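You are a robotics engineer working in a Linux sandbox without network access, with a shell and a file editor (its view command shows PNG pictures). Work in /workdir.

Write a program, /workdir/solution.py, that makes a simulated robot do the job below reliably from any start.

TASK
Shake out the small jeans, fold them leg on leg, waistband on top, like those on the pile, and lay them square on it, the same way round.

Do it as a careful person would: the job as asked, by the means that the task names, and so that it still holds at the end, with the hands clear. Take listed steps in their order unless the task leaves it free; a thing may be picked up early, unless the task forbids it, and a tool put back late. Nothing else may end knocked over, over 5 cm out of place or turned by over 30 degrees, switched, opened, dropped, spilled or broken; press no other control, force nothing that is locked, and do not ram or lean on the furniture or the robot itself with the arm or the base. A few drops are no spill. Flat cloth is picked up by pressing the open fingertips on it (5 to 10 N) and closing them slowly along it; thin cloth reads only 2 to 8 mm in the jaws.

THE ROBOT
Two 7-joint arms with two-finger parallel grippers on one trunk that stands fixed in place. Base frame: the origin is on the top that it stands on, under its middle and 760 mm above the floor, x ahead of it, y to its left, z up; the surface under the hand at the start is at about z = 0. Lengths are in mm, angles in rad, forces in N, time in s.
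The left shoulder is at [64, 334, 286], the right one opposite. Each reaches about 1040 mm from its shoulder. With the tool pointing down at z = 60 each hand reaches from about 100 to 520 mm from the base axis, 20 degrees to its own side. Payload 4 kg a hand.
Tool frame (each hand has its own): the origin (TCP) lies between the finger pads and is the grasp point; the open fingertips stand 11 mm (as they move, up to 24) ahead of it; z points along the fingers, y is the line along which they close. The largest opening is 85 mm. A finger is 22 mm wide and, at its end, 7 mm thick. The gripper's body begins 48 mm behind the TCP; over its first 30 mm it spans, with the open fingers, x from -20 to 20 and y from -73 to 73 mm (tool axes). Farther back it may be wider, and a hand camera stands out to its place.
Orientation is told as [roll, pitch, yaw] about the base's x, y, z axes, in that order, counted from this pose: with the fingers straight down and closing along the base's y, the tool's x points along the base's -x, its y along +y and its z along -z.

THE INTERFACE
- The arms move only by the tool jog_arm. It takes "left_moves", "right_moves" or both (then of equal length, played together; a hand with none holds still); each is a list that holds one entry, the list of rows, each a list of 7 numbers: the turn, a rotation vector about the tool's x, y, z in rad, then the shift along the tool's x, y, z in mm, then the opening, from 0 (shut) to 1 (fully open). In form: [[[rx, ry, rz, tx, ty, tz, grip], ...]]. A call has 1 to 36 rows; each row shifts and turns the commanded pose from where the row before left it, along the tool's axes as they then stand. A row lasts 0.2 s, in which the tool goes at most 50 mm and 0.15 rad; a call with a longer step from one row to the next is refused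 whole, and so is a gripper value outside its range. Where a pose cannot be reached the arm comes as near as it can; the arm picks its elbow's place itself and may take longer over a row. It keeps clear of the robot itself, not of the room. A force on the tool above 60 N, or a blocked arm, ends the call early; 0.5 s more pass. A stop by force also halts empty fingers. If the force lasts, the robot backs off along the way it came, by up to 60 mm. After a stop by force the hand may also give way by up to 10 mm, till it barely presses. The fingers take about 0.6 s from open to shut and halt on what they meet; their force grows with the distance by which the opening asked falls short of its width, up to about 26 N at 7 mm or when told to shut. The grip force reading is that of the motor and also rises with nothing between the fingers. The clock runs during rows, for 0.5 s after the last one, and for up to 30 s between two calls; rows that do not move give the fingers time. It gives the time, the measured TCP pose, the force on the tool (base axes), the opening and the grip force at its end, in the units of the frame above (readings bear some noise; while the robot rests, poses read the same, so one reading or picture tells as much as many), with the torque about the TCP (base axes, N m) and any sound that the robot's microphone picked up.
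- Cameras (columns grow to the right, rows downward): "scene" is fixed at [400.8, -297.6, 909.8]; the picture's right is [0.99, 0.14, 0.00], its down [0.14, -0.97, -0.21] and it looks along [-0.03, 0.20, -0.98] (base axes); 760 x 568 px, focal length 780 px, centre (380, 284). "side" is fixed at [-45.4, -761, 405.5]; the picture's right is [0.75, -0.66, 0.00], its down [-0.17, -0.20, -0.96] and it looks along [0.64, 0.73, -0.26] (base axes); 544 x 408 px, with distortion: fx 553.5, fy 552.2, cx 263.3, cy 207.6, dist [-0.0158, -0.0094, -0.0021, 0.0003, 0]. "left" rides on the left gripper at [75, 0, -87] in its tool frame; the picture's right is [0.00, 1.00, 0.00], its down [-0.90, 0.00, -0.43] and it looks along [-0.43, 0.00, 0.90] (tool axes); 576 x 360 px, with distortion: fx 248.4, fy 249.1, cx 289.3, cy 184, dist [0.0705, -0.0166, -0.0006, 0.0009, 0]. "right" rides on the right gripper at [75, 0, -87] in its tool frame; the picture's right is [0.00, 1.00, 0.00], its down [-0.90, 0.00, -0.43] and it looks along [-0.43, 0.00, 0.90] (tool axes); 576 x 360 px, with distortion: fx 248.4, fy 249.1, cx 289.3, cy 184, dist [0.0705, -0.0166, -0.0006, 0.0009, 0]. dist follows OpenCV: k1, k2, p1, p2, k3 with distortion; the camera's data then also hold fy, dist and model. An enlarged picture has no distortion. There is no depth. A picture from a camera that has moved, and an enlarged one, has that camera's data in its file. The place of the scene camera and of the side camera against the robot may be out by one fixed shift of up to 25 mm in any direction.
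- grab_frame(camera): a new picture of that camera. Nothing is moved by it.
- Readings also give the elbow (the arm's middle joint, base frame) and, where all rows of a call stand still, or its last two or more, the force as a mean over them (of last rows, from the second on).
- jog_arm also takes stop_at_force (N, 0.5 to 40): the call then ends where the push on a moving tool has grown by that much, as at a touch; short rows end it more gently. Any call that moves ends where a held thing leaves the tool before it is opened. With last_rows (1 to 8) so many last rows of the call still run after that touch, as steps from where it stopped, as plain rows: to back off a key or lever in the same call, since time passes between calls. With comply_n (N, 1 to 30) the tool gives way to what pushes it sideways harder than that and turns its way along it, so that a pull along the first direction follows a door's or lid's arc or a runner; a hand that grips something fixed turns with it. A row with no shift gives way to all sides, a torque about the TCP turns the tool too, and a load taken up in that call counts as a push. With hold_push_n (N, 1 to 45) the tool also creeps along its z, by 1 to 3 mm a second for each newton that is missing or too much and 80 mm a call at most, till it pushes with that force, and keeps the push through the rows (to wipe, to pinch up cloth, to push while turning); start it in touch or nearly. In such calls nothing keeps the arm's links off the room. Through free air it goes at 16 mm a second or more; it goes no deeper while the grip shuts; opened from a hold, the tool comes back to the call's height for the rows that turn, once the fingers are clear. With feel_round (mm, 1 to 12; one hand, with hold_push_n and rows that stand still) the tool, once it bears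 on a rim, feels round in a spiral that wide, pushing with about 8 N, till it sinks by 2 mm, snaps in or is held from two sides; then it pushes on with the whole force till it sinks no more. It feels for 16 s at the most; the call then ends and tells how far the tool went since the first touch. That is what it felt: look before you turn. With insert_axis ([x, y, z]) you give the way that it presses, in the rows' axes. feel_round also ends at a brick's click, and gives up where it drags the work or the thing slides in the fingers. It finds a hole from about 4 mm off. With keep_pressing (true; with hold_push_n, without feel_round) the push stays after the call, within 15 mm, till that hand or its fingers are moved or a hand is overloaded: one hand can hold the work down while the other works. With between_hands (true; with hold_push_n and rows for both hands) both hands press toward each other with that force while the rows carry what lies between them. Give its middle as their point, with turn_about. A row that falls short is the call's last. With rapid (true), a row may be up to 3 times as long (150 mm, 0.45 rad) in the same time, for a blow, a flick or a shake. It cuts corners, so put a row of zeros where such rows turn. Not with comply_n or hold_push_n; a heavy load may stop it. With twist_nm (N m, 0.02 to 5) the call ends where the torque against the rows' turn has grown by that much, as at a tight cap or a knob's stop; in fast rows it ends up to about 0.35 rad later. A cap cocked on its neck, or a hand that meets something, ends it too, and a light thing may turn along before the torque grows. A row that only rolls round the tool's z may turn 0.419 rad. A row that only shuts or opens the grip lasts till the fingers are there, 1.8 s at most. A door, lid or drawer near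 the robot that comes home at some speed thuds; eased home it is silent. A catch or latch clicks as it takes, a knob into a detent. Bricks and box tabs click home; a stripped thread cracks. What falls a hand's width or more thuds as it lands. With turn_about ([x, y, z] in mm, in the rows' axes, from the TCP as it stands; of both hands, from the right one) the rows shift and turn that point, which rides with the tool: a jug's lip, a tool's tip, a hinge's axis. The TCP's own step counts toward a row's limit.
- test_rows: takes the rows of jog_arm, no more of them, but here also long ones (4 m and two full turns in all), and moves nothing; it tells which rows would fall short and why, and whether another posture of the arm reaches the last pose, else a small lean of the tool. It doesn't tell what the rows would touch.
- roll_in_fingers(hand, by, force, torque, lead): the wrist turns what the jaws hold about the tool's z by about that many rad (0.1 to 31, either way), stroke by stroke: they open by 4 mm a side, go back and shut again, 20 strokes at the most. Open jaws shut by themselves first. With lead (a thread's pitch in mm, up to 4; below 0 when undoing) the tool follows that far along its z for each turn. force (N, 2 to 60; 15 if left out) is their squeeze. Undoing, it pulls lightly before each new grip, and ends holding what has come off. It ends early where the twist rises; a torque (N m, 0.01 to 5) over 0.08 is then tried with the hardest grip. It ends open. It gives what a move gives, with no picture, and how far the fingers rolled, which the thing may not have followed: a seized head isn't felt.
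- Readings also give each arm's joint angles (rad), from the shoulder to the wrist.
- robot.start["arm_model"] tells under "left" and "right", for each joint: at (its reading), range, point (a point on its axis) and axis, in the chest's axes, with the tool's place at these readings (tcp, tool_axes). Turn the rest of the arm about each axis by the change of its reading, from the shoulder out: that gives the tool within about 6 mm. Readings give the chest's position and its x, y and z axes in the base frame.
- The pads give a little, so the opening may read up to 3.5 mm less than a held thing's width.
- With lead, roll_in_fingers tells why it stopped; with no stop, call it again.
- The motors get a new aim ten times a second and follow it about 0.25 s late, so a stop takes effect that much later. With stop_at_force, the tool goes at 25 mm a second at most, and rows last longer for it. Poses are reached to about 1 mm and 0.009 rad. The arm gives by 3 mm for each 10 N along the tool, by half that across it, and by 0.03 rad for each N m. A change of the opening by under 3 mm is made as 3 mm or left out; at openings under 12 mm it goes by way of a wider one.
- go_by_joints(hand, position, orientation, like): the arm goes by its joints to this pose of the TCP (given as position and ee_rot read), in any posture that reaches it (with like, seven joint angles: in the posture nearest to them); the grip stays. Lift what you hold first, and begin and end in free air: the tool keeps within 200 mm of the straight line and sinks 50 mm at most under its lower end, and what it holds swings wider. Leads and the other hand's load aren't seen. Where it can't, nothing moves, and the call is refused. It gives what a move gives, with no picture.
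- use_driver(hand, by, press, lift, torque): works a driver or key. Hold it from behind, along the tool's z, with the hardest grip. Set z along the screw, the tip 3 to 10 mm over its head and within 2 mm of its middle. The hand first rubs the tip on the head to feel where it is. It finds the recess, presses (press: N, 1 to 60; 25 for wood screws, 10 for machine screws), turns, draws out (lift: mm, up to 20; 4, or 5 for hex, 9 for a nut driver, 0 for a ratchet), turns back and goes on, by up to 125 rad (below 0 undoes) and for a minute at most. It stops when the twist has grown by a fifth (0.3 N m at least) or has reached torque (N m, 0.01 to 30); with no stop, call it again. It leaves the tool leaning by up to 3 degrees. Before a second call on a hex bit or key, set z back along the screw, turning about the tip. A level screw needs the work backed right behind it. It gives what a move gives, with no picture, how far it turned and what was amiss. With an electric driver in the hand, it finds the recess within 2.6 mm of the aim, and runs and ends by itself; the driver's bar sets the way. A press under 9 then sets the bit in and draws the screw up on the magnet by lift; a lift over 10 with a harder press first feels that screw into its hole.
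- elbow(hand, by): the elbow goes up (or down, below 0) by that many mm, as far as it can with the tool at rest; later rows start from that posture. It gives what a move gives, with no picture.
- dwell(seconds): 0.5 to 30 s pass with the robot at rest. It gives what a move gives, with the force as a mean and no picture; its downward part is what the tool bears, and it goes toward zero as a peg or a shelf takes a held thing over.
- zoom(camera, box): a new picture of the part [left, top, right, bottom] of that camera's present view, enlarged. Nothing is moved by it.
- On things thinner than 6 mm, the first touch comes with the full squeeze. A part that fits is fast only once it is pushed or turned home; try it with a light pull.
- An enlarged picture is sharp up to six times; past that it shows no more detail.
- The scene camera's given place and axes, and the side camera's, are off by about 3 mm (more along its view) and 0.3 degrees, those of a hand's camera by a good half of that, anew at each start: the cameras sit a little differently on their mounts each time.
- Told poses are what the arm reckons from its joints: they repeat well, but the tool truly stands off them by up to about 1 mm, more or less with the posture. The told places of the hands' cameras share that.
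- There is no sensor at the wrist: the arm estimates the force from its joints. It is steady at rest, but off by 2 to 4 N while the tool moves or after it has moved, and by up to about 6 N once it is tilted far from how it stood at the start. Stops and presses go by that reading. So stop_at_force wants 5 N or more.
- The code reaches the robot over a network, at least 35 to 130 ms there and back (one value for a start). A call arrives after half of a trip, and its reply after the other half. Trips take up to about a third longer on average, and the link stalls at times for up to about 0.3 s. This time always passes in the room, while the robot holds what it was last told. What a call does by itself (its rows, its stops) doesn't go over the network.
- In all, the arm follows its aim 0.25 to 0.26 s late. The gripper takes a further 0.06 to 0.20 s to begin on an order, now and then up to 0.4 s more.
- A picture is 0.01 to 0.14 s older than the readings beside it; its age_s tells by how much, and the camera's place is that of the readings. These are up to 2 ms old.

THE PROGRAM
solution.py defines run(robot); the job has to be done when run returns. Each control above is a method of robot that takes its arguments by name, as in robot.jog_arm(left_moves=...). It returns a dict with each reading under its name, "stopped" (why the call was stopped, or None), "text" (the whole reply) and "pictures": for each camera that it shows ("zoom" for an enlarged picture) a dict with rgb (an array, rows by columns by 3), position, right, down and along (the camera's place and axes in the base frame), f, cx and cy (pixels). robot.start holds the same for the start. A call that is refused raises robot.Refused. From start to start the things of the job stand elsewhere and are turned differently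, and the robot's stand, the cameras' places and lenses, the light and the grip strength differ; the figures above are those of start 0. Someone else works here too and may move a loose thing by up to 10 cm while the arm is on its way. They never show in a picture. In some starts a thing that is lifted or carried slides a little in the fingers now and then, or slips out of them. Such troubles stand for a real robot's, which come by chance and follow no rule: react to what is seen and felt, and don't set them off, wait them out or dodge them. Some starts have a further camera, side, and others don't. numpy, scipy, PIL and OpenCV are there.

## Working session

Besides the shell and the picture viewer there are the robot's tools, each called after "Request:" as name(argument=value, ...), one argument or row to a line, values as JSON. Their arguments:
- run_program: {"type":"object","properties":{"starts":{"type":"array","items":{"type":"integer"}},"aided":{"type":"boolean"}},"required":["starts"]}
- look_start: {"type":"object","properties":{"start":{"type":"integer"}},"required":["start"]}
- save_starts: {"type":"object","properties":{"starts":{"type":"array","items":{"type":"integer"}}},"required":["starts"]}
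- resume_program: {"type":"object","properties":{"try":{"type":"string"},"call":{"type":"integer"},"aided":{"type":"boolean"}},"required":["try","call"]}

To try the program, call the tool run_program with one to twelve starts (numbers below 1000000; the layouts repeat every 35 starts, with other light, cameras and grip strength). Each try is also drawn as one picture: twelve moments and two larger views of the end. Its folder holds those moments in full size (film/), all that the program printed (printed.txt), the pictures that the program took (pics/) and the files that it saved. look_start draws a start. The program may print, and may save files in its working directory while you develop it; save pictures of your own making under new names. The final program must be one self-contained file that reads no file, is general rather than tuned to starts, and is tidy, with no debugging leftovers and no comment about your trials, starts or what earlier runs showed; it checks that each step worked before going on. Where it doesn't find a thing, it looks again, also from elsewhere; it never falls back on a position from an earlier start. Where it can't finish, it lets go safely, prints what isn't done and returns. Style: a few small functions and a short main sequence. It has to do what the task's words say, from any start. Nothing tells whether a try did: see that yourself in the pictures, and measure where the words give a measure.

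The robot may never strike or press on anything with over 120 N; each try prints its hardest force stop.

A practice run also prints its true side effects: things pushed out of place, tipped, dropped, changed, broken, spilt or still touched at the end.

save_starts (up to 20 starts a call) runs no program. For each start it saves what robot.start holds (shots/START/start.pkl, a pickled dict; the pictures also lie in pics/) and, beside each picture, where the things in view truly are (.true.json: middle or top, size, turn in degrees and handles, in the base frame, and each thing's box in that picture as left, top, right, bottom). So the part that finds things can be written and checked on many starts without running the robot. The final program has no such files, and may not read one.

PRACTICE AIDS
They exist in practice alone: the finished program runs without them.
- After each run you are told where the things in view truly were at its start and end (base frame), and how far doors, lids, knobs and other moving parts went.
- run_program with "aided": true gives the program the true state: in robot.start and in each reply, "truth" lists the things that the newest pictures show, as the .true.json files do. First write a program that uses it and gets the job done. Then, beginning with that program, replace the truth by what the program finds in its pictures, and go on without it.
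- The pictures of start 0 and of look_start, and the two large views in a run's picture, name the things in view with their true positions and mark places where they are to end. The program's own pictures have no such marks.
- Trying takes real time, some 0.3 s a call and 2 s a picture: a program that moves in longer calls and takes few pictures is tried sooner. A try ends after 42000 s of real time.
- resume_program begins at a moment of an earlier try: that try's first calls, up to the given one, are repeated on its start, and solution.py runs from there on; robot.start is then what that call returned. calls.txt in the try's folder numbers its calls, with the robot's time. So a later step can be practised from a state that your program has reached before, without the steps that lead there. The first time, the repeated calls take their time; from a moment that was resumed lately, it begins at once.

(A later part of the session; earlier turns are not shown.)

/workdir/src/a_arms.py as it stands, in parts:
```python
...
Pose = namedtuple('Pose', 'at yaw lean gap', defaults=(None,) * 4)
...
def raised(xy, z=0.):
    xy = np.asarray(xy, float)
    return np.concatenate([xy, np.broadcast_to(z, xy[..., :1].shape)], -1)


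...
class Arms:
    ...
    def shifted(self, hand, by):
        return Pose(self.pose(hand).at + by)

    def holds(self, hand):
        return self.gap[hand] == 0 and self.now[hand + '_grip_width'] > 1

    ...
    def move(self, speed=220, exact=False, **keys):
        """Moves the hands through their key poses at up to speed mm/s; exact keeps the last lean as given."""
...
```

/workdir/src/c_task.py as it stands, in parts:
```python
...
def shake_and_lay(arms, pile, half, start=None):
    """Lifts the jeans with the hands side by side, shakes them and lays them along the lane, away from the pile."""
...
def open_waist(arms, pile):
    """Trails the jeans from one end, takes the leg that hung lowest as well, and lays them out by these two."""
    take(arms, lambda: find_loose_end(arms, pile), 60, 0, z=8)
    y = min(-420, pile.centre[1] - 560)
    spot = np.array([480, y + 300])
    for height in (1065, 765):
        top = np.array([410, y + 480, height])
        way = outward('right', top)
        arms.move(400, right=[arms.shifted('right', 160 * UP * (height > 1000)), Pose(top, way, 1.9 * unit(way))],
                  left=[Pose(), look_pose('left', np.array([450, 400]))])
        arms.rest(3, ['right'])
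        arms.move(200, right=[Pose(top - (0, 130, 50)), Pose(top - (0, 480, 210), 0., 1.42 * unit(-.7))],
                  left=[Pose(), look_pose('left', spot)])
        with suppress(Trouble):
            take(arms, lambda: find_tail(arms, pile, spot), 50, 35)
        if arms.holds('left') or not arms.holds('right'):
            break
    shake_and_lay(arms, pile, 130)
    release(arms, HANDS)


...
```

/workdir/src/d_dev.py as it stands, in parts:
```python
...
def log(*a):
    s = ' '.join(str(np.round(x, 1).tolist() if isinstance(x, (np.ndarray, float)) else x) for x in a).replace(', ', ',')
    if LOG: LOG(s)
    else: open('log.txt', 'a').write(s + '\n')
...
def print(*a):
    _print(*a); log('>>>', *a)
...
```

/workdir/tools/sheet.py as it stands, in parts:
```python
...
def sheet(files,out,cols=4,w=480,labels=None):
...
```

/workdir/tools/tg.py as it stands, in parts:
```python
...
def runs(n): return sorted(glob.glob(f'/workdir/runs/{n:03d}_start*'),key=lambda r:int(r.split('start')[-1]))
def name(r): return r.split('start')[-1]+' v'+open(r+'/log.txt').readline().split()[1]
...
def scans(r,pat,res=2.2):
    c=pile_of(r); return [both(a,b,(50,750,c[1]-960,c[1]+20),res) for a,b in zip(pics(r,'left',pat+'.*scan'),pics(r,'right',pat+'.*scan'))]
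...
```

```bash
cd /workdir; cat src/b_vision.py; cat src/d_dev.py; cat src/e_vary.py; cat tools/build.sh; cat tools/dry.py tools/mock.py tools/tg.py
```

```text
# ---------------------------------------------------------------- vision

CELL, CORNER, SHAPE = 2., np.array([-100., -1100.]), (600, 1000)  # the map of the table
PLACES = np.moveaxis(np.indices(SHAPE), 0, -1) * CELL + CORNER
FINGERS = np.array([(0, 300), (140, 262), (170, 212), (207, 212), (203, 342), (373, 342), (369, 212),
                    (407, 212), (436, 262), (576, 300), (576, 360), (0, 360)])  # in a hand camera's picture
PILE_TOP = 54.

# along points from the end with the waistband to the other; half holds half the length and half the width.
Pile = namedtuple('Pile', 'centre along half')


def lens(picture):
    matrix = [[picture['f'], 0, picture['cx']], [0, picture.get('fy', picture['f']), picture['cy']], [0, 0, 1]]
    return np.array(matrix, float), np.array(picture.get('dist', np.zeros(5)), float)


def on_level(picture, pixels, z):
    """Where the rays through pixels meet the height z."""
    flat = cv2.undistortPoints(np.reshape(pixels, (-1, 1, 2)).astype(float), *lens(picture))[:, 0]
    rays = flat @ np.array([picture['right'], picture['down']]) + picture['along']
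    eye = np.array(picture['position'])
    return eye[:2] + rays[:, :2] * (eye[2] - z) / np.maximum(-rays[:, 2:], .05)


def sample(picture, image, places, z):
    """The values of an image at a grid of places at height z."""
    axes = np.array([picture['right'], picture['down'], picture['along']])
    local = (raised(places.reshape(-1, 2), z) - picture['position']) @ axes.T
    pixels = cv2.projectPoints(local, np.zeros(3), np.zeros(3), *lens(picture))[0]
    return cv2.remap(image, pixels.reshape(places.shape).astype(np.float32), None, cv2.INTER_LINEAR)


def grid(centre, way, along, across):
    return centre + along[:, None, None] * way + across[:, None] * left_of(way)


def blueness(picture):
    rgb = cv2.GaussianBlur(picture['rgb'].astype(np.float32), (0, 0), .8)
    return (rgb[..., 2] - rgb[..., 0]) / (rgb.sum(-1) + 15)


def denim(picture):
    """Mask of the denim in a hand camera's picture."""
    blue = cv2.fillPoly(blueness(picture), [FINGERS], -1)
    smooth = cv2.blur(blue, (3, 3))
    core = (smooth > max(np.percentile(smooth, 99) - .085, .015)).astype(np.uint8)
    core = cv2.morphologyEx(core, cv2.MORPH_OPEN, np.ones((5, 5), np.uint8))
    core = cv2.morphologyEx(core, cv2.MORPH_CLOSE, np.ones((5, 5), np.uint8))
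    return core | (cv2.dilate(core, np.ones((5, 5), np.uint8)) & (blue > -.08))


def paint(chart, outline, value):
    cv2.fillPoly(chart, [np.round((outline - CORNER)[:, ::-1] / CELL).astype(np.int32)], value)


def patches(pictures, z, pile=None, radius=1000):
    """The patches of denim at height z within radius of a camera, but for the pile: arrays of points, largest first."""
    whole = np.zeros(SHAPE, np.uint8)
    for picture in pictures:
        chart, eye = np.zeros_like(whole), np.array(picture['position'])
        mask = cv2.resize(denim(picture), None, fx=2, fy=2, interpolation=cv2.INTER_NEAREST)
        for outline in cv2.findContours(mask, cv2.RETR_EXTERNAL, cv2.CHAIN_APPROX_NONE)[0]:
            paint(chart, on_level(picture, outline / 2 - .25, z), 1)
        if pile:
            foot = grid(pile.centre, pile.along, *np.outer(pile.half + 17, (-1, 1))).reshape(-1, 2)
            top = eye[:2] + (foot - eye[:2]) * (eye[2] - z) / (eye[2] - PILE_TOP)
            paint(chart, cv2.convexHull(np.r_[foot, top].astype(np.float32))[:, 0], 0)
        whole |= chart & (distance(PLACES, eye[:2]) < radius)
    count, labels, stats, _ = cv2.connectedComponentsWithStats(whole, connectivity=4)
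    return sorted((PLACES[labels == n] for n in range(1, count) if stats[n, 4] * CELL ** 2 > 3000), key=len, reverse=True)


def jeans_in(pictures, pile, z=6, radius=1000):
    found = patches(pictures, z, pile, radius)
    check(found, 'the jeans are not in sight')
    return found[0]


def boxed(points):
    """The least rectangle round a patch, as a Pile, and how much of it the patch fills."""
    centre, size, angle = cv2.minAreaRect(points.astype(np.float32))
    along = unit(np.radians(angle + 90 * (size[1] > size[0])))
    box = Pile(np.array(centre), along * np.sign(along[0] + 1e-9), np.sort(size)[::-1] / 2)
    return box, len(points) * CELL ** 2 / (np.prod(size) + 1)


def pile_in(picture):
    """The patch that looks most like a pile of folded jeans, or None."""
    boxes = [boxed(points) for points in patches([picture], PILE_TOP - 14)]
    boxes = [(box, fill) for box, fill in boxes if fill > .85 and 105 < box.half[0] < 165 and 80 < box.half[1] < 130]
    return max(boxes, key=lambda found: found[1])[0] if boxes else None


def stitching(picture, pile, end):
    """How clearly the seam of a waistband shows across one end (+1 or -1) of the pile."""
    places = grid(pile.centre, end * pile.along, pile.half[0] - np.arange(14., 66), np.arange(-10., 70))
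    light = np.log(sample(picture, picture['rgb'][..., 2].astype(np.float32), places, PILE_TOP - 8) + 5).mean(1)
    return (light[:-12] + light[12:] - 2 * light[6:-6]).max()


def loose_end(points):
    """The point of a patch that sticks out most, and the way from there into the patch."""
    rim = cv2.convexHull(points.astype(np.float32))[:, 0].astype(float)
    tip = rim[np.maximum(260 - distance(rim[:, None], points[::7]), 0).sum(1).argmin()]
    return tip, toward(tip, points[distance(points, tip) < 90].mean(0))


def leg_end(points, way):
    """Middle of the end of a band of cloth that runs along way, and its direction there."""
    for _ in range(3):
        depth = (points @ way).max() - points @ way
        check(depth.max() > 60, 'no leg lies in sight')
        near = points[(depth > 35) & (depth < 75)].mean(0)
        behind = points[(depth > 125) & (depth < 165) & (distance(points, near) < 170)]
        if len(behind):
            way = toward(behind.mean(0), near)
    along, across = (points - near) @ way, (points - near) @ left_of(way)
    check((np.abs(across) < 15).any(), 'no leg lies in sight')
    end = along[np.abs(across) < 15].max()
    band = across[(np.abs(along - end + 30) < 8) & (np.abs(across) < 130)]
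    return near + end * way + (band.max() + band.min()) / 2 * left_of(way), way


def waist_edge(points, way):
    """The waistband that ends a patch toward way: its outward normal, its near and its far corner."""
    def length(normal):
        along = points @ normal
        return (along > along.max() - 22).sum() * (1 + normal @ way)

    points = points[points @ way > (points @ way).max() - 160]
    normal = max(unit(heading(way) + np.radians(np.arange(-50, 51, 2))), key=length)
    across = left_of(normal) * np.sign(left_of(normal)[0])
    near, far = [points[np.argmax(points @ (1.3 * normal + side * across))] for side in (-1, 1)]
    return normal, near, far


def spans(points, origin, way, stations):
    """The offsets of a patch's right and left edge from a line, at stations along it."""
    along, across = (points - origin) @ way, (points - origin) @ left_of(way)
    bands = [across[np.abs(along - station) < 5] for station in stations]
    check(all(map(len, bands)), 'the jeans do not lie stretched out')
    return np.array([(band.min(), band.max()) for band in bands])


def denim_at(picture, place):
    """Whether denim lies on the table round a place."""
    steps = np.arange(-20., 21, 4)
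    return sample(picture, denim(picture), grid(place, X, steps, steps), 4).mean() > .4




# ---------------------------------------------------------------- development shim
import sys, os, time, traceback
LOG = None
def log(*a):
    s = ' '.join(str(np.round(x, 1).tolist() if isinstance(x, (np.ndarray, float)) else x) for x in a).replace(', ', ',')
    if LOG: LOG(s)
    else: open('log.txt', 'a').write(s + '\n')
_print = print
def print(*a):
    _print(*a); log('>>>', *a)
def variant(name):
    for i in range(1000):
        try: os.mkdir(f'/workdir/var/{name}_{i}'); return i
        except FileExistsError: pass
class TimeUp(BaseException): pass
SKIP = {'play', '<listcomp>', '<dictcomp>', '<genexpr>', '<lambda>', 'call', 'run', 'real_run', 'attempt', 'wrapped', 'picture', 'look', 'edges', '<module>', 'extra', 'take'}
def where():
    f, names = sys._getframe(1), []
    while f:
        if f.f_globals is globals() and f.f_code.co_name not in SKIP: names.append(f.f_code.co_name)
        f = f.f_back
    return '.'.join(names[::-1])
class Spy:
    def __init__(s, robot):
        s.r = robot; s.start = robot.start; s.Refused = robot.Refused; s.n = 0; s.t0 = time.time(); s.arms = None
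    def __getattr__(s, name):
        def call(tag=None, **kw):
            try: r = getattr(s.r, name)(**kw)
            except s.Refused as e: log('REFUSED', name, where(), str(e)[:200]); raise
            s.n += 1
            if name in ('grab_frame', 'zoom'):
                log(f"#{s.n} pic {kw['camera'] if name != 'zoom' else 'zoom'} {tag or where()}")
                for t in r.get('truth') or []:
                    if 'blue' in t['name'] and t != getattr(s, 'last', None):
                        s.last = t; log('    T', str({k: v for k, v in t.items() if k not in ('name', 'corners', 'box')}).replace('.0,', ',').replace('.0]', ']'))
                return r
            a = s.arms; old, a.now = a.now, r
            log(f"#{s.n} [{r['time_s']:.1f}/{time.time()-s.t0:.0f}] {where()} s{getattr(a,'strain',0):.0f}", *[f"{h[0]}:{np.round(a.pose(h).at).astype(int).tolist()} w{r[h+'_grip_width']} F{np.round(r[h+'_wrist_force']).astype(int).tolist()} L{np.round(np.degrees(a.pose(h).lean)).astype(int).tolist()} Y{np.degrees(a.pose(h).yaw):.0f} E{np.round(r[h+'_elbow']).astype(int).tolist()} q{np.round(r[h+'_joint angles'],1).tolist()}" for h in HANDS], (r['stopped'] or '')[:90], *[f'!!{k}:{v}' for k, v in r.items() if 'reach' in k or 'sound' in k or 'hear' in k])
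            a.now, a.strain = old, 0
            return r
        return call
def extra(arms, tag, *cams):
    for c in cams:
        if c in arms.robot.start['pictures']: arms.robot.grab_frame(tag=tag, camera=c)
def watch(name, before=(), after=(), show=False):
    f = globals()[name]
    def wrapped(*a, **k):
        if before: extra(a[0], 'pre ' + where() + '.' + name, *before)
        out = f(*a, **k)
        if show: log('   =', name, re.sub(r'array|np.float64|\s+', '', re.sub(r'(\.\d\d)\d+', r'\1', repr(out))))
        if after: extra(a[0], 'post ' + where() + '.' + name, *after)
        return out
    globals()[name] = wrapped
for n in 'pile_in loose_end find_tail find_waist find_hems find_fold find_strip denim_at'.split(): watch(n, show=True)
watch('stroke_out', before=('scene', 'side'))
watch('put_down', before=('scene', 'side'))
watch('overhang', after=('scene', 'side', 'right'))
_init = Arms.__init__
def init(self, robot): _init(self, robot); robot.arms = self
Arms.__init__ = init
_attempt = attempt
def cap(arms):
    if time.time() - arms.robot.t0 > REAL_CAP: raise TimeUp
def attempt(arms, pile):
    cap(arms)
    return _attempt(arms, pile)
real_run = run
def run(robot):
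    v = variant(BATCH) % 12; log('variant', v, vary(v))
    try: real_run(Spy(robot))
    except TimeUp: print('time up')
    except Exception: print(traceback.format_exc()[-900:])
BATCH, REAL_CAP = 'b11', 3300
def vary(v):
    d = dict(HEM_SPREAD=(105, 120)[v % 2], HEM_GRIP=[(50, 35, False), (44, 8, True)][v // 2 % 2], WAIST_EDGE=(35, 70)[v // 6],
             FOLD_HEIGHT=(17, 23)[v // 4 % 2], LAST=[(45, 38, 60), (45, 48, 60), (60, 43, 45)][v % 3])
    globals().update(d); return d
#!/bin/bash
cd /workdir/src
if [ "$1" = final ]; then cat a_arms.py b_vision.py c_task.py > ../solution.py; else cat a_arms.py b_vision.py c_task.py d_dev.py e_vary.py > ../solution.py; fi
wc -l ../solution.py
import sys,glob,json,time,copy,re; sys.path.insert(0,'/workdir/tools')
from lib import *; from mock import Mock
n=int(sys.argv[1]); verbose=len(sys.argv)>2
G={'__name__':'sol'}; exec(open('/workdir/solution.py').read(),G)
def pile(s):
    th=[t for f in glob.glob(f'/workdir/shots/{s}/pics/000_*.true.json') for t in json.load(open(f))['things']]
    return np.array([t for t in th if 'folded' in t['name'] and t['centre'][2]>25][0]['centre'][:2])
C=pile(n); PILE=G['Pile'](C,G['unit'](np.radians(-47. if n==6 else 0.)),np.array([132,100.]))
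def shape(poly):
    ch=np.zeros(G['SHAPE'],np.uint8); G['paint'](ch,np.array(poly,float),1); return G['PLACES'][ch>0]
def seen(*a,**k):
    w=G['where'](); x=G['lane'](PILE); h=105 if C[1]>300 else 75
    half=[(0,0),(133,0),(163,100),(175,160),(178,230),(h+58,710),(h-58,710),(0,235)]
    full=half+[(-u,s) for u,s in half[::-1]]
    if 'loose' in w: return shape([C+(190,-470)+np.array(p) for p in[(-120,-100),(0,-230),(60,-220),(110,0),(60,130),(-100,110)]])
    if 'hems' in w and 'find_hems' in w: return shape([(x+u,C[1]-150-710+s) for u,s in[(0,0),(133,0),(178,220),(163,710),(47,710),(0,235),(-47,710),(-163,710),(-178,220),(-133,0)]])
    if 'strip' in w: return shape([(x-u,C[1]-145-s) for u,s in half])
    return shape([(x+u,C[1]-145-s) for u,s in full])
class M(Mock):
    def grab_frame(s,camera): return {'pictures':{camera:None}}
m=M(n); m.r['stopped']=None; back={}
def LOG(s):
    st=re.search(r' s(\d+) l:',s)
    if verbose and ' pic ' not in s or s.startswith('>>>') or (st and int(st[1])>12) or 'sway' in s: print(re.sub(r' (F|E%s)\[[^]]*\]|np.float64|array'%('' if len(sys.argv)>3 else '|q'),'',re.sub(r'(\.\d\d)\d+',r'\1',s))[:230])
G['LOG']=LOG; G['variant']=lambda name:n; G['_print']=lambda *a:None; G['ATTEMPTS']=1
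G['denim_at']=lambda *a:False; G['jeans_in']=seen; G['pile_in']=lambda p:PILE; G['stitching']=lambda *a:0
G['patches']=lambda *a:[shape([C+p for p in[(-130,-100),(130,-100),(130,100),(-130,100)]])]
def tail(arms,pile,spot):
    arms.look(left=spot); return {'left':(spot+[-50,-30],np.array([0,-1.]))}
G['find_tail']=tail
print('====',n,C); t0=time.time(); G['run'](m); print(m.bad[:8],round(m.t),round(time.time()-t0))

for h in('left','right'):
    T=np.array([[t[0],*t[2:]] for t in m.trace if t[1]==h]); k=T[:,1].argmin(); w=np.hypot(np.maximum(T[:,1]-(C[0]-380),0),np.maximum(T[:,2]-(C[1]-912),0))
    print('   elbow',h,'wall gap',T[k,1]-(C[0]-640),'at',T[k,0],*(('wardrobe',w.min().round(),'at',T[w.argmin(),0]) if h=='right' else ()))
import sys,copy,numpy as np,json
sys.path.insert(0,'/workdir/tools')
from lib import *; from kin import Arm
class Mock:
    class Refused(Exception): pass
    def __init__(s,n):
        s.start=start(n); s.r=dict(s.start); s.arm={h:Arm(s.start,h) for h in('left','right')}
        s.q={h:np.array(s.start[h+'_joint angles']) for h in s.arm}; s.t=0; s.trace=[]; s.bad=[]; s.gapmin=1e9
        th={}
        for c in s.start['pictures']:
            for t in json.load(open(f'/workdir/shots/{n}/pics/000_{c}.true.json'))['things']: th[tuple(t['centre'])]=t
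        s.start['truth']=list(th.values())
    def jog_arm(s,left_moves=None,right_moves=None,rapid=False,**kw):
        r=dict(s.r); k=3 if rapid else 1
        for h,m in(('left',left_moves),('right',right_moves)):
            if not m: continue
            assert len(m[0])<=36
            p=np.array(r[h+'_position']); R=Rot.from_euler('xyz',r[h+'_ee_rot']).as_matrix()@R0; n=len(m[0])
            for i,row in enumerate(m[0]):
                assert np.linalg.norm(row[3:6])<=50*k+1e-6 and np.linalg.norm(row[:3])<=.15*k+1e-6 and 0<=row[6]<=1,row
                p=p+R@row[3:6]; R=R@Rot.from_rotvec(row[:3]).as_matrix()
                q=s.q[h].copy(); q[2]*=.985
                s.q[h],e=s.arm[h].ik(p,R,q)
                s.trace.append((round(s.t),h,*s.arm[h].fk(s.q[h])[2][3].round()))
                if e>.01: s.bad.append((round(s.t,1),h,i,round(float(e*300)),np.round(s.q[h],1).tolist()))
            r[h+'_position']=p.round(1).tolist(); r[h+'_ee_rot']=Rot.from_matrix(R@R0).as_euler('xyz').tolist()
            r[h+'_elbow']=s.arm[h].fk(s.q[h])[2][3].tolist(); r[h+'_joint angles']=s.q[h].tolist(); r[h+'_grip_width']=round(max(7,row[6]*85),1)
        s.t+=.2*n+.55; r['time_s']=s.t; s.r=r; return r
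    def go_by_joints(s,hand,position,orientation,like):
        r=dict(s.r); s.q[hand],e=s.arm[hand].ik(np.array(position),Rot.from_euler('xyz',orientation).as_matrix()@R0,like); assert e<.01
        r[hand+'_elbow']=s.arm[hand].fk(s.q[hand])[2][3].tolist(); r[hand+'_position']=position; r[hand+'_ee_rot']=orientation; r[hand+'_joint angles']=s.q[hand].tolist(); s.t+=3; r['time_s']=s.t; s.r=r; return r
    def grab_frame(s,camera):
        return {'pictures':{camera:s.start['pictures'][camera]},'truth':[]}
    def dwell(s,seconds): s.t+=seconds; return s.r
    def elbow(s,hand,by): return s.r
import sys,re,glob; sys.path.insert(0,'/workdir/tools')
from lib import *; from sheet import sheet
def runs(n): return sorted(glob.glob(f'/workdir/runs/{n:03d}_start*'),key=lambda r:int(r.split('start')[-1]))
def name(r): return r.split('start')[-1]+' v'+open(r+'/log.txt').readline().split()[1]
def pics(run,cam,pat):
    allc=[l.strip() for l in open(run+'/log.txt') if re.match(rf'#\d+ pic {cam} ',l)]
    fs=[f for f in sorted(glob.glob(f'{run}/pics/*_{cam}.png')) if not f.endswith(f'000_{cam}.png')]
    return [f for l,f in zip(allc,fs) if re.search(pat,l)]
def pile_of(run):
    l=[l for l in open(run+'/log.txt') if '= pile_in Pile' in l][1]
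    return np.array(eval(re.search(r'centre=\((\[.*?\])',l)[1]))
def both(a,b,box,res=1.6,z=5):
    A,B=load(a),load(b); oa,ob=ortho(A,*box,res,z),ortho(B,*box,res,z)
    m=int((box[3]-(A['position'][1]+B['position'][1])/2)/res); oa[:,m:]=ob[:,m:]
    return bright(oa[...,::-1])
def bright(o):
    o=o.astype(float); b=o[...,0][o[...,0]>o[...,2]+10]
    k=170/np.percentile(b,70) if len(b)>100 else 1
    return np.clip(o*k,0,255).astype(np.uint8).copy()
def scans(r,pat,res=2.2):
    c=pile_of(r); return [both(a,b,(50,750,c[1]-960,c[1]+20),res) for a,b in zip(pics(r,'left',pat+'.*scan'),pics(r,'right',pat+'.*scan'))]
def stage(n,pat,cols=4,w=470,out='viz/a.png'):
    ims=[];lab=[]
    for r in runs(n):
        for k,o in enumerate(scans(r,pat)): ims.append(o); lab.append(name(r)+f' #{k}')
    sheet(ims,'/workdir/'+out,cols,w,lab)
if __name__=='__main__': stage(int(sys.argv[1]),sys.argv[2],int(sys.argv[3]) if len(sys.argv)>3 else 4,int(sys.argv[4]) if len(sys.argv)>4 else 470)
```

```bash
cd /workdir; python3 - <<'E'
import re
p='src/c_task.py'; s=open(p).read()
s=s.replace("""        if arms.holds('left') or not arms.holds('right'):
            break
    shake_and_lay(arms, pile, 130)""","""        if arms.holds('left') or not arms.holds('right'):
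            break
    arms.move(350, right=[Pose((540, y + 190, 770), 0., 1.3 * X)], left=[arms.shifted('left', raised(60 * Y, 170))])
    shake_and_lay(arms, pile, 130)""")
open(p,'w').write(s)
E
tools/build.sh; for n in 0 6 12 30 23 25 3 2; do python3 tools/dry.py $n | cut -c1-200; done
```

```text
940 ../solution.py
==== 0 [325. 164.]
   sway {'left': (-0.34),'right': (11.48)} {'left': ([ 3.18e-16,-1.00e-09]),'right': ([ 3.18e-16,-1.00e-09])}
>>> The jeans lie on the pile and stick out by 0 mm.
[] 194 5
   elbow left wall gap 341.0 at 36.0
   elbow right wall gap 297.0 at 113.0 wardrobe 304.0 at 36.0
==== 6 [487.  98.]
#33 [62.4/2] open_waist.shake_and_lay.move s23 l:[530,-460,12] w7 L[22,-35] Y0 r:[270,-460,12] w7 L[-5,9] Y0 
   sway {'left': (-0.63),'right': (26.79)} {'left': ([-7.31e-10,-6.81e-10]),'right': ([0.03,0.03])}
>>> The jeans lie on the pile and stick out by 64 mm.
[(170.4, 'right', 20, 11, [1.6, 0.1, 0.7, 2.0, -0.0, 0.4, -3.0])] 197 5
   elbow left wall gap 173.0 at 36.0
   elbow right wall gap 109.0 at 57.0 wardrobe 275.0 at 150.0
==== 12 [425.  64.]
#33 [62.4/2] open_waist.shake_and_lay.move s37 l:[530,-460,12] w7 L[22,-35] Y-0 r:[270,-460,12] w7 L[-4,10] Y0 
   sway {'left': (-2.27),'right': (1.36)} {'left': ([ 3.18e-16,-1.00e-09]),'right': ([ 3.18e-16,-1.00e-09])}
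>>> The jeans lie on the pile and stick out by 0 mm.
[] 195 6
   elbow left wall gap 235.0 at 36.0
   elbow right wall gap 167.0 at 57.0 wardrobe 315.0 at 151.0
==== 30 [475. 114.]
#33 [62.2/2] open_waist.shake_and_lay.move s18 l:[530,-460,12] w7 L[22,-36] Y0 r:[270,-460,12] w7 L[-8,5] Y-0 
   sway {'left': (-1.46),'right': (-0.93)} {'left': ([ 3.24e-16,-1.00e-09]),'right': ([0.00,0.10])}
>>> The jeans lie on the pile and stick out by 0 mm.
[] 194 4
   elbow left wall gap 185.0 at 36.0
   elbow right wall gap 124.0 at 57.0 wardrobe 270.0 at 150.0
==== 23 [225. 164.]
#33 [61.9/2] open_waist.shake_and_lay.move s22 l:[480,-460,12] w7 L[18,-31] Y-0 r:[220,-460,12] w7 L[-8,10] Y0 
   sway {'left': (-0.17),'right': (14.20)} {'left': ([ 4.06e-16,-1.00e-09]),'right': ([ 4.06e-16,-1.00e-09])}
>>> The jeans lie on the pile and stick out by 0 mm.
[] 194 6
   elbow left wall gap 441.0 at 36.0
   elbow right wall gap 359.0 at 57.0 wardrobe 374.0 at 149.0
==== 25 [475. 214.]
   sway {'left': (-0.55),'right': (-4.46)} {'left': ([ 3.24e-16,-1.00e-09]),'right': ([0.00,0.31])}
>>> The jeans lie on the pile and stick out by 0 mm.
[] 193 3
   elbow left wall gap 191.0 at 36.0
   elbow right wall gap 135.0 at 36.0 wardrobe 205.0 at 119.0
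==== 3 [275. 414.]
   sway {'left': (-2.46),'right': (5.03)} {'left': ([0.00,0.15]),'right': ([0.03,0.57])}
>>> The jeans lie on the pile and stick out by 0 mm.
[] 184 3
   elbow left wall gap 391.0 at 36.0
   elbow right wall gap 323.0 at 57.0 wardrobe 191.0 at 31.0
==== 2 [425. 464.]
   sway {'left': (-2.44),'right': (4.20)} {'left': ([0.00,0.15]),'right': ([0.03 ,0.67])}
>>> The jeans lie on the pile and stick out by 0 mm.
[] 183 3
   elbow left wall gap 241.0 at 36.0
   elbow right wall gap 175.0 at 57.0 wardrobe 105.0 at 99.0
```

Request:
run_program(
  starts=[70,71,72,73,74,76,78,82,83,91,95,102],
  aided=true,
)

```text
start 70: the program ran to its end; ended at 160 s after 61 calls; force stops 1, the hardest at 96 N; side effects: none; picture: runs/011_start70/film.png
truly, at the start (base frame, mm): small blue jeans middle [517.0, -310.0, 27.0], its own corners (two of the hem, then the upper outer ends) [[517.0, -466.0, 19.0], [577.0, -370.0, 24.0], [595.0, -243.0, 10.0], [518.0, -332.0, 6.0]], the middle of its top edge [516.0, -269.0, 2.0], 26% lying open; folded small jeans middle [325.0, 164.0, 40.0], turned 91.0 degrees; folded small jeans middle [332.0, 168.0, 13.0], turned 89.0 degrees
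truly, at the end (base frame, mm): small blue jeans middle [407.0, -268.0, 11.0], its own corners (two of the hem, then the upper outer ends) [[289.0, -50.0, 2.0], [466.0, -61.0, 6.0], [498.0, -427.0, 40.0], [312.0, -439.0, 33.0]], the middle of its top edge [408.0, -483.0, 22.0], 65% lying open; folded small jeans middle [325.0, 193.0, 40.0], turned 92.0 degrees
Starting again: stopped in row 3 (right hand): the force on the tool passed its limit at 96 N (the readings are from after the stop); the commanded pose is now the measured one
time up

start 71: the program ran to its end; ended at 324 s after 137 calls; force stops 0; side effects: none; picture: runs/011_start71/film.png
truly, at the start (base frame, mm): small blue jeans middle [641.0, -54.0, 27.0], its own corners (two of the hem, then the upper outer ends) [[632.0, -209.0, 19.0], [698.0, -117.0, 24.0], [723.0, 9.0, 10.0], [641.0, -76.0, 6.0]], the middle of its top edge [643.0, -12.0, 2.0], 26% lying open; folded small jeans middle [475.0, 414.0, 40.0], turned 91.0 degrees
truly, at the end (base frame, mm): small blue jeans middle [407.0, -58.0, 7.0], its own corners (two of the hem, then the upper outer ends) [[288.0, -338.0, 45.0], [488.0, -344.0, 31.0], [532.0, 296.0, 13.0], [282.0, 285.0, 24.0]], the middle of its top edge [405.0, 296.0, 2.0], 82% lying open
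Starting again: the jeans slipped from a hand
Starting again: stopped in row 3 (right hand): the arm was blocked (upper arm on something outside); the commanded pose is now the measured one
Shaking again: the jeans do not lie flat
time up

start 72: the program ran to its end; ended at 213 s after 94 calls; force stops 0; side effects: none; picture: runs/011_start72/film.png
truly, at the start (base frame, mm): small blue jeans middle [599.0, 26.0, 27.0], its own corners (two of the hem, then the upper outer ends) [[600.0, -130.0, 19.0], [660.0, -33.0, 24.0], [676.0, 94.0, 10.0], [600.0, 4.0, 6.0]], the middle of its top edge [597.0, 68.0, 2.0], 26% lying open; folded small jeans middle [425.0, 464.0, 40.0], turned 91.0 degrees; folded small jeans middle [431.0, 468.0, 13.0], turned 89.0 degrees
truly, at the end (base frame, mm): small blue jeans middle [295.0, -4.0, 12.0], its own corners (two of the hem, then the upper outer ends) [[241.0, -325.0, 13.0], [232.0, -301.0, 29.0], [272.0, 341.0, 27.0], [263.0, 307.0, 27.0]], the middle of its top edge [356.0, 347.0, 2.0], 53% lying open; folded small jeans middle [425.0, 464.0, 40.0], turned 91.0 degrees
Starting again: the legs do not lie on each other
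time up

start 73: the program ran to its end; ended at 209 s after 94 calls; force stops 0; side effects: none; picture: runs/011_start73/film.png
truly, at the start (base frame, mm): small blue jeans middle [449.0, -60.0, 27.0], its own corners (two of the hem, then the upper outer ends) [[464.0, -216.0, 19.0], [515.0, -113.0, 24.0], [519.0, 15.0, 10.0], [452.0, -82.0, 6.0]], the middle of its top edge [443.0, -19.0, 2.0], 26% lying open; folded small jeans middle [275.0, 414.0, 40.0], turned 91.0 degrees; folded small jeans middle [281.0, 418.0, 13.0], turned 89.0 degrees
truly, at the end (base frame, mm): small blue jeans middle [294.0, -59.0, 9.0], its own corners (two of the hem, then the upper outer ends) [[234.0, -409.0, 15.0], [259.0, -402.0, 20.0], [235.0, 279.0, 23.0], [243.0, 290.0, 14.0]], the middle of its top edge [357.0, 309.0, 19.0], 50% lying open; folded small jeans middle [275.0, 414.0, 40.0], turned 91.0 degrees
Starting again: the legs do not lie on each other
time up

start 74: the program ran to its end; ended at 176 s after 70 calls; force stops 0; side effects: none; picture: runs/011_start74/film.png
truly, at the start (base frame, mm): small blue jeans middle [485.0, -39.0, 27.0], its own corners (two of the hem, then the upper outer ends) [[498.0, -194.0, 19.0], [550.0, -92.0, 24.0], [556.0, 36.0, 10.0], [488.0, -60.0, 6.0]], the middle of its top edge [480.0, 3.0, 2.0], 26% lying open; folded small jeans middle [275.0, 364.0, 40.0], turned 91.0 degrees
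truly, at the end (base frame, mm): small blue jeans middle [398.0, -140.0, 7.0], its own corners (two of the hem, then the upper outer ends) [[256.0, -484.0, 15.0], [539.0, -472.0, 31.0], [534.0, 186.0, 1.0], [299.0, 103.0, 2.0]], the middle of its top edge [412.0, 131.0, 2.0], 87% lying open
Shaking again: the jeans do not lie flat
time up

start 76: the program ran to its end; ended at 431 s after 260 calls; force stops 0; side effects: none; picture: runs/011_start76/film.png
truly, at the start (base frame, mm): small blue jeans middle [272.0, -352.0, 27.0], its own corners (two of the hem, then the upper outer ends) [[182.0, -479.0, 19.0], [286.0, -436.0, 24.0], [374.0, -342.0, 10.0], [260.0, -371.0, 6.0]], the middle of its top edge [295.0, -318.0, 2.0], 26% lying open; folded small jeans middle [487.0, 98.0, 40.0], turned 46.0 degrees; folded small jeans middle [495.0, 96.0, 13.0], turned 44.0 degrees
truly, at the end (base frame, mm): small blue jeans middle [366.0, -363.0, -45.0], its own corners (two of the hem, then the upper outer ends) [[233.0, -488.0, 39.0], [452.0, -441.0, -398.0], [441.0, -88.0, 14.0], [376.0, -194.0, 2.0]], the middle of its top edge [336.0, -120.0, 13.0], 41% lying open
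Starting again: the waistband does not lie open
Starting again: the fingers do not catch the cloth
Starting again: the fingers do not catch the cloth
Starting again: the fingers do not catch the cloth
Starting again: the fingers do not catch the cloth
Not done: the jeans are not folded and stacked.

start 78: the program ran to its end; ended at 220 s after 94 calls; force stops 0; side effects: none; picture: runs/011_start78/film.png
truly, at the start (base frame, mm): small blue jeans middle [522.0, 4.0, 27.0], its own corners (two of the hem, then the upper outer ends) [[545.0, -150.0, 20.0], [591.0, -46.0, 24.0], [590.0, 82.0, 10.0], [527.0, -17.0, 6.0]], the middle of its top edge [515.0, 45.0, 2.0], 26% lying open; folded small jeans middle [325.0, 464.0, 40.0], turned 91.0 degrees; folded small jeans middle [331.0, 468.0, 13.0], turned 89.0 degrees
truly, at the end (base frame, mm): small blue jeans middle [279.0, -67.0, 9.0], its own corners (two of the hem, then the upper outer ends) [[232.0, -296.0, 13.0], [230.0, -381.0, 2.0], [261.0, 286.0, 30.0], [221.0, 267.0, 17.0]], the middle of its top edge [342.0, 287.0, 2.0], 49% lying open; folded small jeans middle [325.0, 464.0, 40.0], turned 91.0 degrees
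Starting again: the legs do not lie on each other
time up

start 82: the program ran to its end; ended at 182 s after 77 calls; force stops 0; side effects: none; picture: runs/011_start82/film.png
truly, at the start (base frame, mm): small blue jeans middle [599.0, -412.0, 27.0], its own corners (two of the hem, then the upper outer ends) [[581.0, -567.0, 19.0], [652.0, -478.0, 24.0], [683.0, -354.0, 10.0], [597.0, -434.0, 6.0]], the middle of its top edge [602.0, -371.0, 2.0], 26% lying open; folded small jeans middle [425.0, 64.0, 40.0], turned 91.0 degrees; folded small jeans middle [432.0, 68.0, 13.0], turned 89.0 degrees
truly, at the end (base frame, mm): small blue jeans middle [396.0, -438.0, 7.0], its own corners (two of the hem, then the upper outer ends) [[295.0, -666.0, 20.0], [396.0, -688.0, 9.0], [450.0, -70.0, 21.0], [216.0, -151.0, 10.0]], the middle of its top edge [334.0, -102.0, 2.0], 78% lying open
Shaking again: the jeans do not lie flat
time up

start 83: the program ran to its end; ended at 159 s after 70 calls; force stops 0; side effects: none; picture: runs/011_start83/film.png
truly, at the start (base frame, mm): small blue jeans middle [518.0, -37.0, 27.0], its own corners (two of the hem, then the upper outer ends) [[486.0, -190.0, 19.0], [565.0, -107.0, 24.0], [607.0, 13.0, 10.0], [514.0, -59.0, 6.0]], the middle of its top edge [525.0, 4.0, 2.0], 26% lying open; folded small jeans middle [325.0, 414.0, 40.0], turned 91.0 degrees; folded small jeans middle [331.0, 418.0, 13.0], turned 89.0 degrees
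truly, at the end (base frame, mm): small blue jeans middle [396.0, -110.0, 8.0], its own corners (two of the hem, then the upper outer ends) [[228.0, -367.0, 20.0], [511.0, -418.0, 13.0], [518.0, 192.0, 1.0], [268.0, 200.0, 3.0]], the middle of its top edge [386.0, 161.0, 3.0], 84% lying open
Shaking again: the jeans do not lie flat
time up

start 91: the program ran to its end; ended at 349 s after 141 calls; force stops 0; side effects: none; picture: runs/011_start91/film.png
truly, at the start (base frame, mm): small blue jeans middle [454.0, -111.0, 27.0], its own corners (two of the hem, then the upper outer ends) [[493.0, -262.0, 19.0], [527.0, -154.0, 24.0], [512.0, -26.0, 10.0], [460.0, -132.0, 6.0]], the middle of its top edge [442.0, -71.0, 2.0], 26% lying open; folded small jeans middle [275.0, 314.0, 40.0], turned 91.0 degrees; folded small jeans middle [282.0, 318.0, 13.0], turned 89.0 degrees
truly, at the end (base frame, mm): small blue jeans middle [416.0, -143.0, 7.0], its own corners (two of the hem, then the upper outer ends) [[266.0, -482.0, 26.0], [465.0, -482.0, 24.0], [561.0, 197.0, 21.0], [323.0, 208.0, 14.0]], the middle of its top edge [445.0, 205.0, 2.0], 81% lying open
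Starting again: the legs do not lie side by side
Shaking again: the jeans do not lie flat
time up

start 95: the program ran to its end; ended at 202 s after 88 calls; force stops 0; side effects: none; picture: runs/011_start95/film.png
truly, at the start (base frame, mm): small blue jeans middle [644.0, -233.0, 27.0], its own corners (two of the hem, then the upper outer ends) [[657.0, -388.0, 19.0], [709.0, -287.0, 24.0], [716.0, -159.0, 10.0], [647.0, -254.0, 6.0]], the middle of its top edge [639.0, -191.0, 2.0], 26% lying open; folded small jeans middle [475.0, 214.0, 40.0], turned 91.0 degrees; folded small jeans middle [482.0, 218.0, 13.0], turned 89.0 degrees
truly, at the end (base frame, mm): small blue jeans middle [386.0, -247.0, 8.0], its own corners (two of the hem, then the upper outer ends) [[287.0, -595.0, 12.0], [466.0, -572.0, 25.0], [489.0, 93.0, 13.0], [259.0, 109.0, 15.0]], the middle of its top edge [369.0, 112.0, 31.0], 86% lying open
Shaking again: the jeans do not lie flat
time up

start 102: the program ran to its end; ended at 199 s after 87 calls; force stops 0; side effects: none; picture: runs/011_start102/film.png
truly, at the start (base frame, mm): small blue jeans middle [606.0, -67.0, 27.0], its own corners (two of the hem, then the upper outer ends) [[640.0, -219.0, 19.0], [678.0, -112.0, 24.0], [667.0, 16.0, 10.0], [612.0, -88.0, 6.0]], the middle of its top edge [596.0, -26.0, 2.0], 26% lying open; folded small jeans middle [425.0, 364.0, 40.0], turned 91.0 degrees; folded small jeans middle [432.0, 368.0, 13.0], turned 89.0 degrees
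truly, at the end (base frame, mm): small blue jeans middle [414.0, 162.0, 29.0], its own corners (two of the hem, then the upper outer ends) [[527.0, 164.0, 2.0], [358.0, 47.0, 11.0], [429.0, 264.0, 43.0], [524.0, 69.0, 13.0]], the middle of its top edge [478.0, 177.0, 2.0], 23% lying open; folded small jeans middle [425.0, 364.0, 40.0], turned 91.0 degrees
Starting again: the jeans slipped from a hand
Starting again: the jeans slipped from a hand
time up
```

```bash
cd /workdir; for r in runs/011_*; do echo "== $r $(head -1 $r/log.txt)"; grep -E '>>>|flat|strip|REFUSED' $r/log.txt | grep -v ' pic ' | cut -c1-260; tail -3 $r/log.txt | head -1 | cut -c1-60; done
```

```text
== runs/011_start102 variant 7 {'HEM_SPREAD': 120,'HEM_GRIP': (44,8,True),'WAIST_EDGE': 70,'FOLD_HEIGHT': 23,'LAST': (45,48,60)}
>>> Starting again: the jeans slipped from a hand
>>> Starting again: the jeans slipped from a hand
>>> time up
#86 [194.3/3692] put_down.park.swing s0 l:[394,330,450] w84.
== runs/011_start70 variant 10 {'HEM_SPREAD': 105,'HEM_GRIP': (44,8,True),'WAIST_EDGE': 70,'FOLD_HEIGHT': 17,'LAST': (45,48,60)}
>>> Starting again: stopped in row 3 (right hand): the force on the tool passed its limit at 96 N (the readings are from after the stop); the commanded pose is now the measured one
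>>> time up
#60 [155.1/3318] put_down.park.swing s0 l:[394,330,450] w84.
== runs/011_start71 variant 3 {'HEM_SPREAD': 120,'HEM_GRIP': (44,8,True),'WAIST_EDGE': 35,'FOLD_HEIGHT': 17,'LAST': (45,38,60)}
>>> Starting again: the jeans slipped from a hand
>>> Starting again: stopped in row 3 (right hand): the arm was blocked (upper arm on something outside); the commanded pose is now the measured one
   flat 693.8 [267.4,327.2,355.8,243.8,204.2,204.8,217.4] 88.0
>>> Shaking again: the jeans do not lie flat
>>> time up
   flat 693.8 [267.4,327.2,355.8,243.8,204.2,204.8,217.4] 88
== runs/011_start72 variant 0 {'HEM_SPREAD': 105,'HEM_GRIP': (50,35,False),'WAIST_EDGE': 35,'FOLD_HEIGHT': 17,'LAST': (45,38,60)}
   flat 710.3 [264.6,327.0,365.2,266.6,270.2,242.0,197.4] 84.0
   flat 709.3 [266.6,327.2,365.2,264.8,270.0,241.0,197.6] 84.0
#86 [203.9/4267] lift_strip.find_strip.scan.swing s0 l:[379,217,451] w85.3 F[-1,2,-1] L[10,0] Y-0 E[37,338,706] q[0.1,-0.1,-0.3,1.4,0.1,1.6,-0.4] r:[222,-302,133] w85.3 F[0,0,0] L[-19,-2] Y83 E[162,-368,692] q[-0.3,0.3,-0.5,2.3,0.1,0.9,1.1] 
#87 [208.4/4282] lift_strip.find_strip.scan.swing s0 l:[379,218,450] w85.3 F[-1,2,-1] L[10,0] Y-0 E[37,338,706] q[0.1,-0.1,-0.3,1.4,0.0,1.6,-0.4] r:[379,-272,450] w85.3 F[0,1,-1] L[10,0] Y-0 E[20,-336,705] q[0.0,-0.1,-0.2,1.5,0.0,1.6,-0.2] 
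   strip 242.5 [[-81.1,-109.6,-131.5,-152.7,-156.2,-151.2,-136.4,-157.8,-154.8,-152.1,-173.3],[66.6,67.4,62.1,67.0,57.8,44.0,30.4,10.0,-11.7,-35.5,-58.7]]
>>> Starting again: the legs do not lie on each other
>>> time up
#93 [211.5/4295] put_down.park.swing s0 l:[394,330,450] w85.
== runs/011_start73 variant 2 {'HEM_SPREAD': 105,'HEM_GRIP': (44,8,True),'WAIST_EDGE': 35,'FOLD_HEIGHT': 17,'LAST': (60,43,45)}
   flat 720.9 [270.4,324.8,357.0,281.6,255.6,246.6,224.6] 96.0
   flat 718.9 [270.4,324.4,357.2,281.2,256.0,246.8,224.2] 96.0
#86 [200.2/4674] lift_strip.find_strip.scan.swing s0 l:[379,162,451] w85.2 F[0,1,1] L[10,0] Y-0 E[66,333,707] q[0.4,0.0,-0.2,1.4,0.1,1.6,-0.6] r:[227,-398,131] w85.2 F[0,-1,-2] L[-15,5] Y-85 E[147,-347,697] q[-0.1,0.2,0.3,2.3,-0.0,0.9,-1.0] 
#87 [204.0/4682] lift_strip.find_strip.scan.swing s0 l:[379,162,451] w85.2 F[0,1,1] L[10,0] Y-0 E[65,334,707] q[0.4,0.0,-0.2,1.4,0.1,1.6,-0.6] r:[379,-328,450] w85.2 F[-1,-1,-3] L[10,0] Y0 E[13,-338,704] q[0.1,-0.1,0.0,1.5,0.0,1.6,-0.0] 
   strip 239.0 [[-76.8,-90.9,-111.0,-129.1,-131.2,-129.2,-131.3,-137.4,-145.5,-155.6,-161.6],[67.4,71.3,71.2,61.2,48.9,35.0,20.9,6.8,-7.4,-23.3,-37.4]]
>>> Starting again: the legs do not lie on each other
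>>> time up
#93 [207.9/4697] put_down.park.swing s0 l:[394,330,451] w85.
== runs/011_start74 variant 4 {'HEM_SPREAD': 105,'HEM_GRIP': (50,35,False),'WAIST_EDGE': 35,'FOLD_HEIGHT': 23,'LAST': (45,48,60)}
   flat 670.9 [312.2,347.8,348.4,267.2,255.8,244.2,229.0] 92.0
>>> Shaking again: the jeans do not lie flat
>>> time up
   flat 670.9 [312.2,347.8,348.4,267.2,255.8,244.2,229.0] 92
== runs/011_start76 variant 8 {'HEM_SPREAD': 105,'HEM_GRIP': (50,35,False),'WAIST_EDGE': 70,'FOLD_HEIGHT': 17,'LAST': (60,43,45)}
>>> Starting again: the waistband does not lie open
>>> Starting again: the fingers do not catch the cloth
>>> Starting again: the fingers do not catch the cloth
>>> Starting again: the fingers do not catch the cloth
>>> Starting again: the fingers do not catch the cloth
>>> Not done: the jeans are not folded and stacked.
#259 [428.6/3194] put_down.park.swing s0 l:[394,330,450] w85
== runs/011_start78 variant 5 {'HEM_SPREAD': 120,'HEM_GRIP': (50,35,False),'WAIST_EDGE': 35,'FOLD_HEIGHT': 23,'LAST': (60,43,45)}
   flat 692.2 [275.2,332.8,363.6,278.2,254.8,244.6,222.8] 92.0
   flat 692.2 [275.6,333.2,362.4,280.0,255.0,244.8,225.2] 92.0
#86 [210.3/4314] lift_strip.find_strip.scan.swing s0 l:[379,215,449] w85.1 F[0,1,-1] L[10,0] Y-0 E[40,340,706] q[0.2,-0.0,-0.2,1.4,0.1,1.6,-0.4] r:[202,-357,139] w84.7 F[-1,0,-1] L[-22,3] Y-88 E[150,-336,697] q[-0.0,0.2,0.2,2.3,-0.0,1.0,-1.3] 
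#87 [214.4/4324] lift_strip.find_strip.scan.swing s0 l:[379,216,449] w85.1 F[0,1,-1] L[10,0] Y-0 E[40,340,706] q[0.2,-0.1,-0.2,1.4,0.1,1.6,-0.4] r:[379,-273,451] w85.1 F[-1,0,0] L[10,0] Y-0 E[20,-342,705] q[0.2,-0.1,-0.0,1.5,0.0,1.6,-0.2] 
   strip 231.2 [[-79.6,-97.3,-119.5,-129.9,-143.9,-110.0,-132.0,-136.1,-140.2,-152.3,-158.3],[68.9,68.8,70.7,64.6,52.2,36.5,22.3,4.2,-13.7,-21.8,-27.9]]
>>> Starting again: the legs do not lie on each other
>>> time up
#93 [218.1/4336] put_down.park.swing s0 l:[394,330,450] w85.
== runs/011_start82 variant 1 {'HEM_SPREAD': 120,'HEM_GRIP': (50,35,False),'WAIST_EDGE': 35,'FOLD_HEIGHT': 17,'LAST': (45,48,60)}
   flat 658.9 [266.0,303.8,321.4,324.6,306.2,266.8,145.8] 106.0
>>> Shaking again: the jeans do not lie flat
>>> time up
   flat 658.9 [266.0,303.8,321.4,324.6,306.2,266.8,145.8] 10
== runs/011_start83 variant 9 {'HEM_SPREAD': 120,'HEM_GRIP': (50,35,False),'WAIST_EDGE': 70,'FOLD_HEIGHT': 17,'LAST': (45,38,60)}
   flat 666.0 [292.6,311.2,327.6,248.2,231.2,210.2,150.0] 90.0
>>> Shaking again: the jeans do not lie flat
>>> time up
   flat 666.0 [292.6,311.2,327.6,248.2,231.2,210.2,150.0] 90
== runs/011_start91 variant 6 {'HEM_SPREAD': 105,'HEM_GRIP': (44,8,True),'WAIST_EDGE': 70,'FOLD_HEIGHT': 23,'LAST': (45,38,60)}
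>>> Starting again: the legs do not lie side by side
REFUSED go_by_joints shake_out.lay_by_hems.find_hems.scan.swing it found no way there; nothing moved
   flat 705.8 [273.0,291.6,298.6,240.2,235.2,247.6,230.8] 88.0
>>> Shaking again: the jeans do not lie flat
>>> time up
   flat 705.8 [273.0,291.6,298.6,240.2,235.2,247.6,230.8] 88
== runs/011_start95 variant 11 {'HEM_SPREAD': 120,'HEM_GRIP': (44,8,True),'WAIST_EDGE': 70,'FOLD_HEIGHT': 17,'LAST': (60,43,45)}
REFUSED go_by_joints shake_out.lay_by_hems.find_hems.scan.swing it found no way there; nothing moved
   flat 722.8 [238.6,285.2,305.2,285.0,262.4,247.4,217.6] 82.0
>>> Shaking again: the jeans do not lie flat
>>> time up
   flat 722.8 [238.6,285.2,305.2,285.0,262.4,247.4,217.6] 82
```

```bash
cd /workdir; cat > /tmp/s1.py <<'E'
import sys; sys.path.insert(0,'/workdir/tools')
from tg import *
ims=[];lab=[]
for r in runs(11):
    L=[l for l in open(r+'/log.txt') if re.match(r'#\d+ pic left ',l) and 'scan' in l]
    S=scans(r,'')
    for l,o in zip(L,S):
        t=l.split()[3]
        if 'loose' in t or 'find_fold' in t: continue
        ims.append(o); lab.append(name(r)+' '+t.replace('.scan','').split('.')[-1])
print(len(ims))
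sheet(ims[:24],'/workdir/viz/a.png',6,330,lab[:24]); sheet(ims[24:],'/workdir/viz/b.png',6,330,lab[24:])
E
python3 /tmp/s1.py
```

```text
40
```

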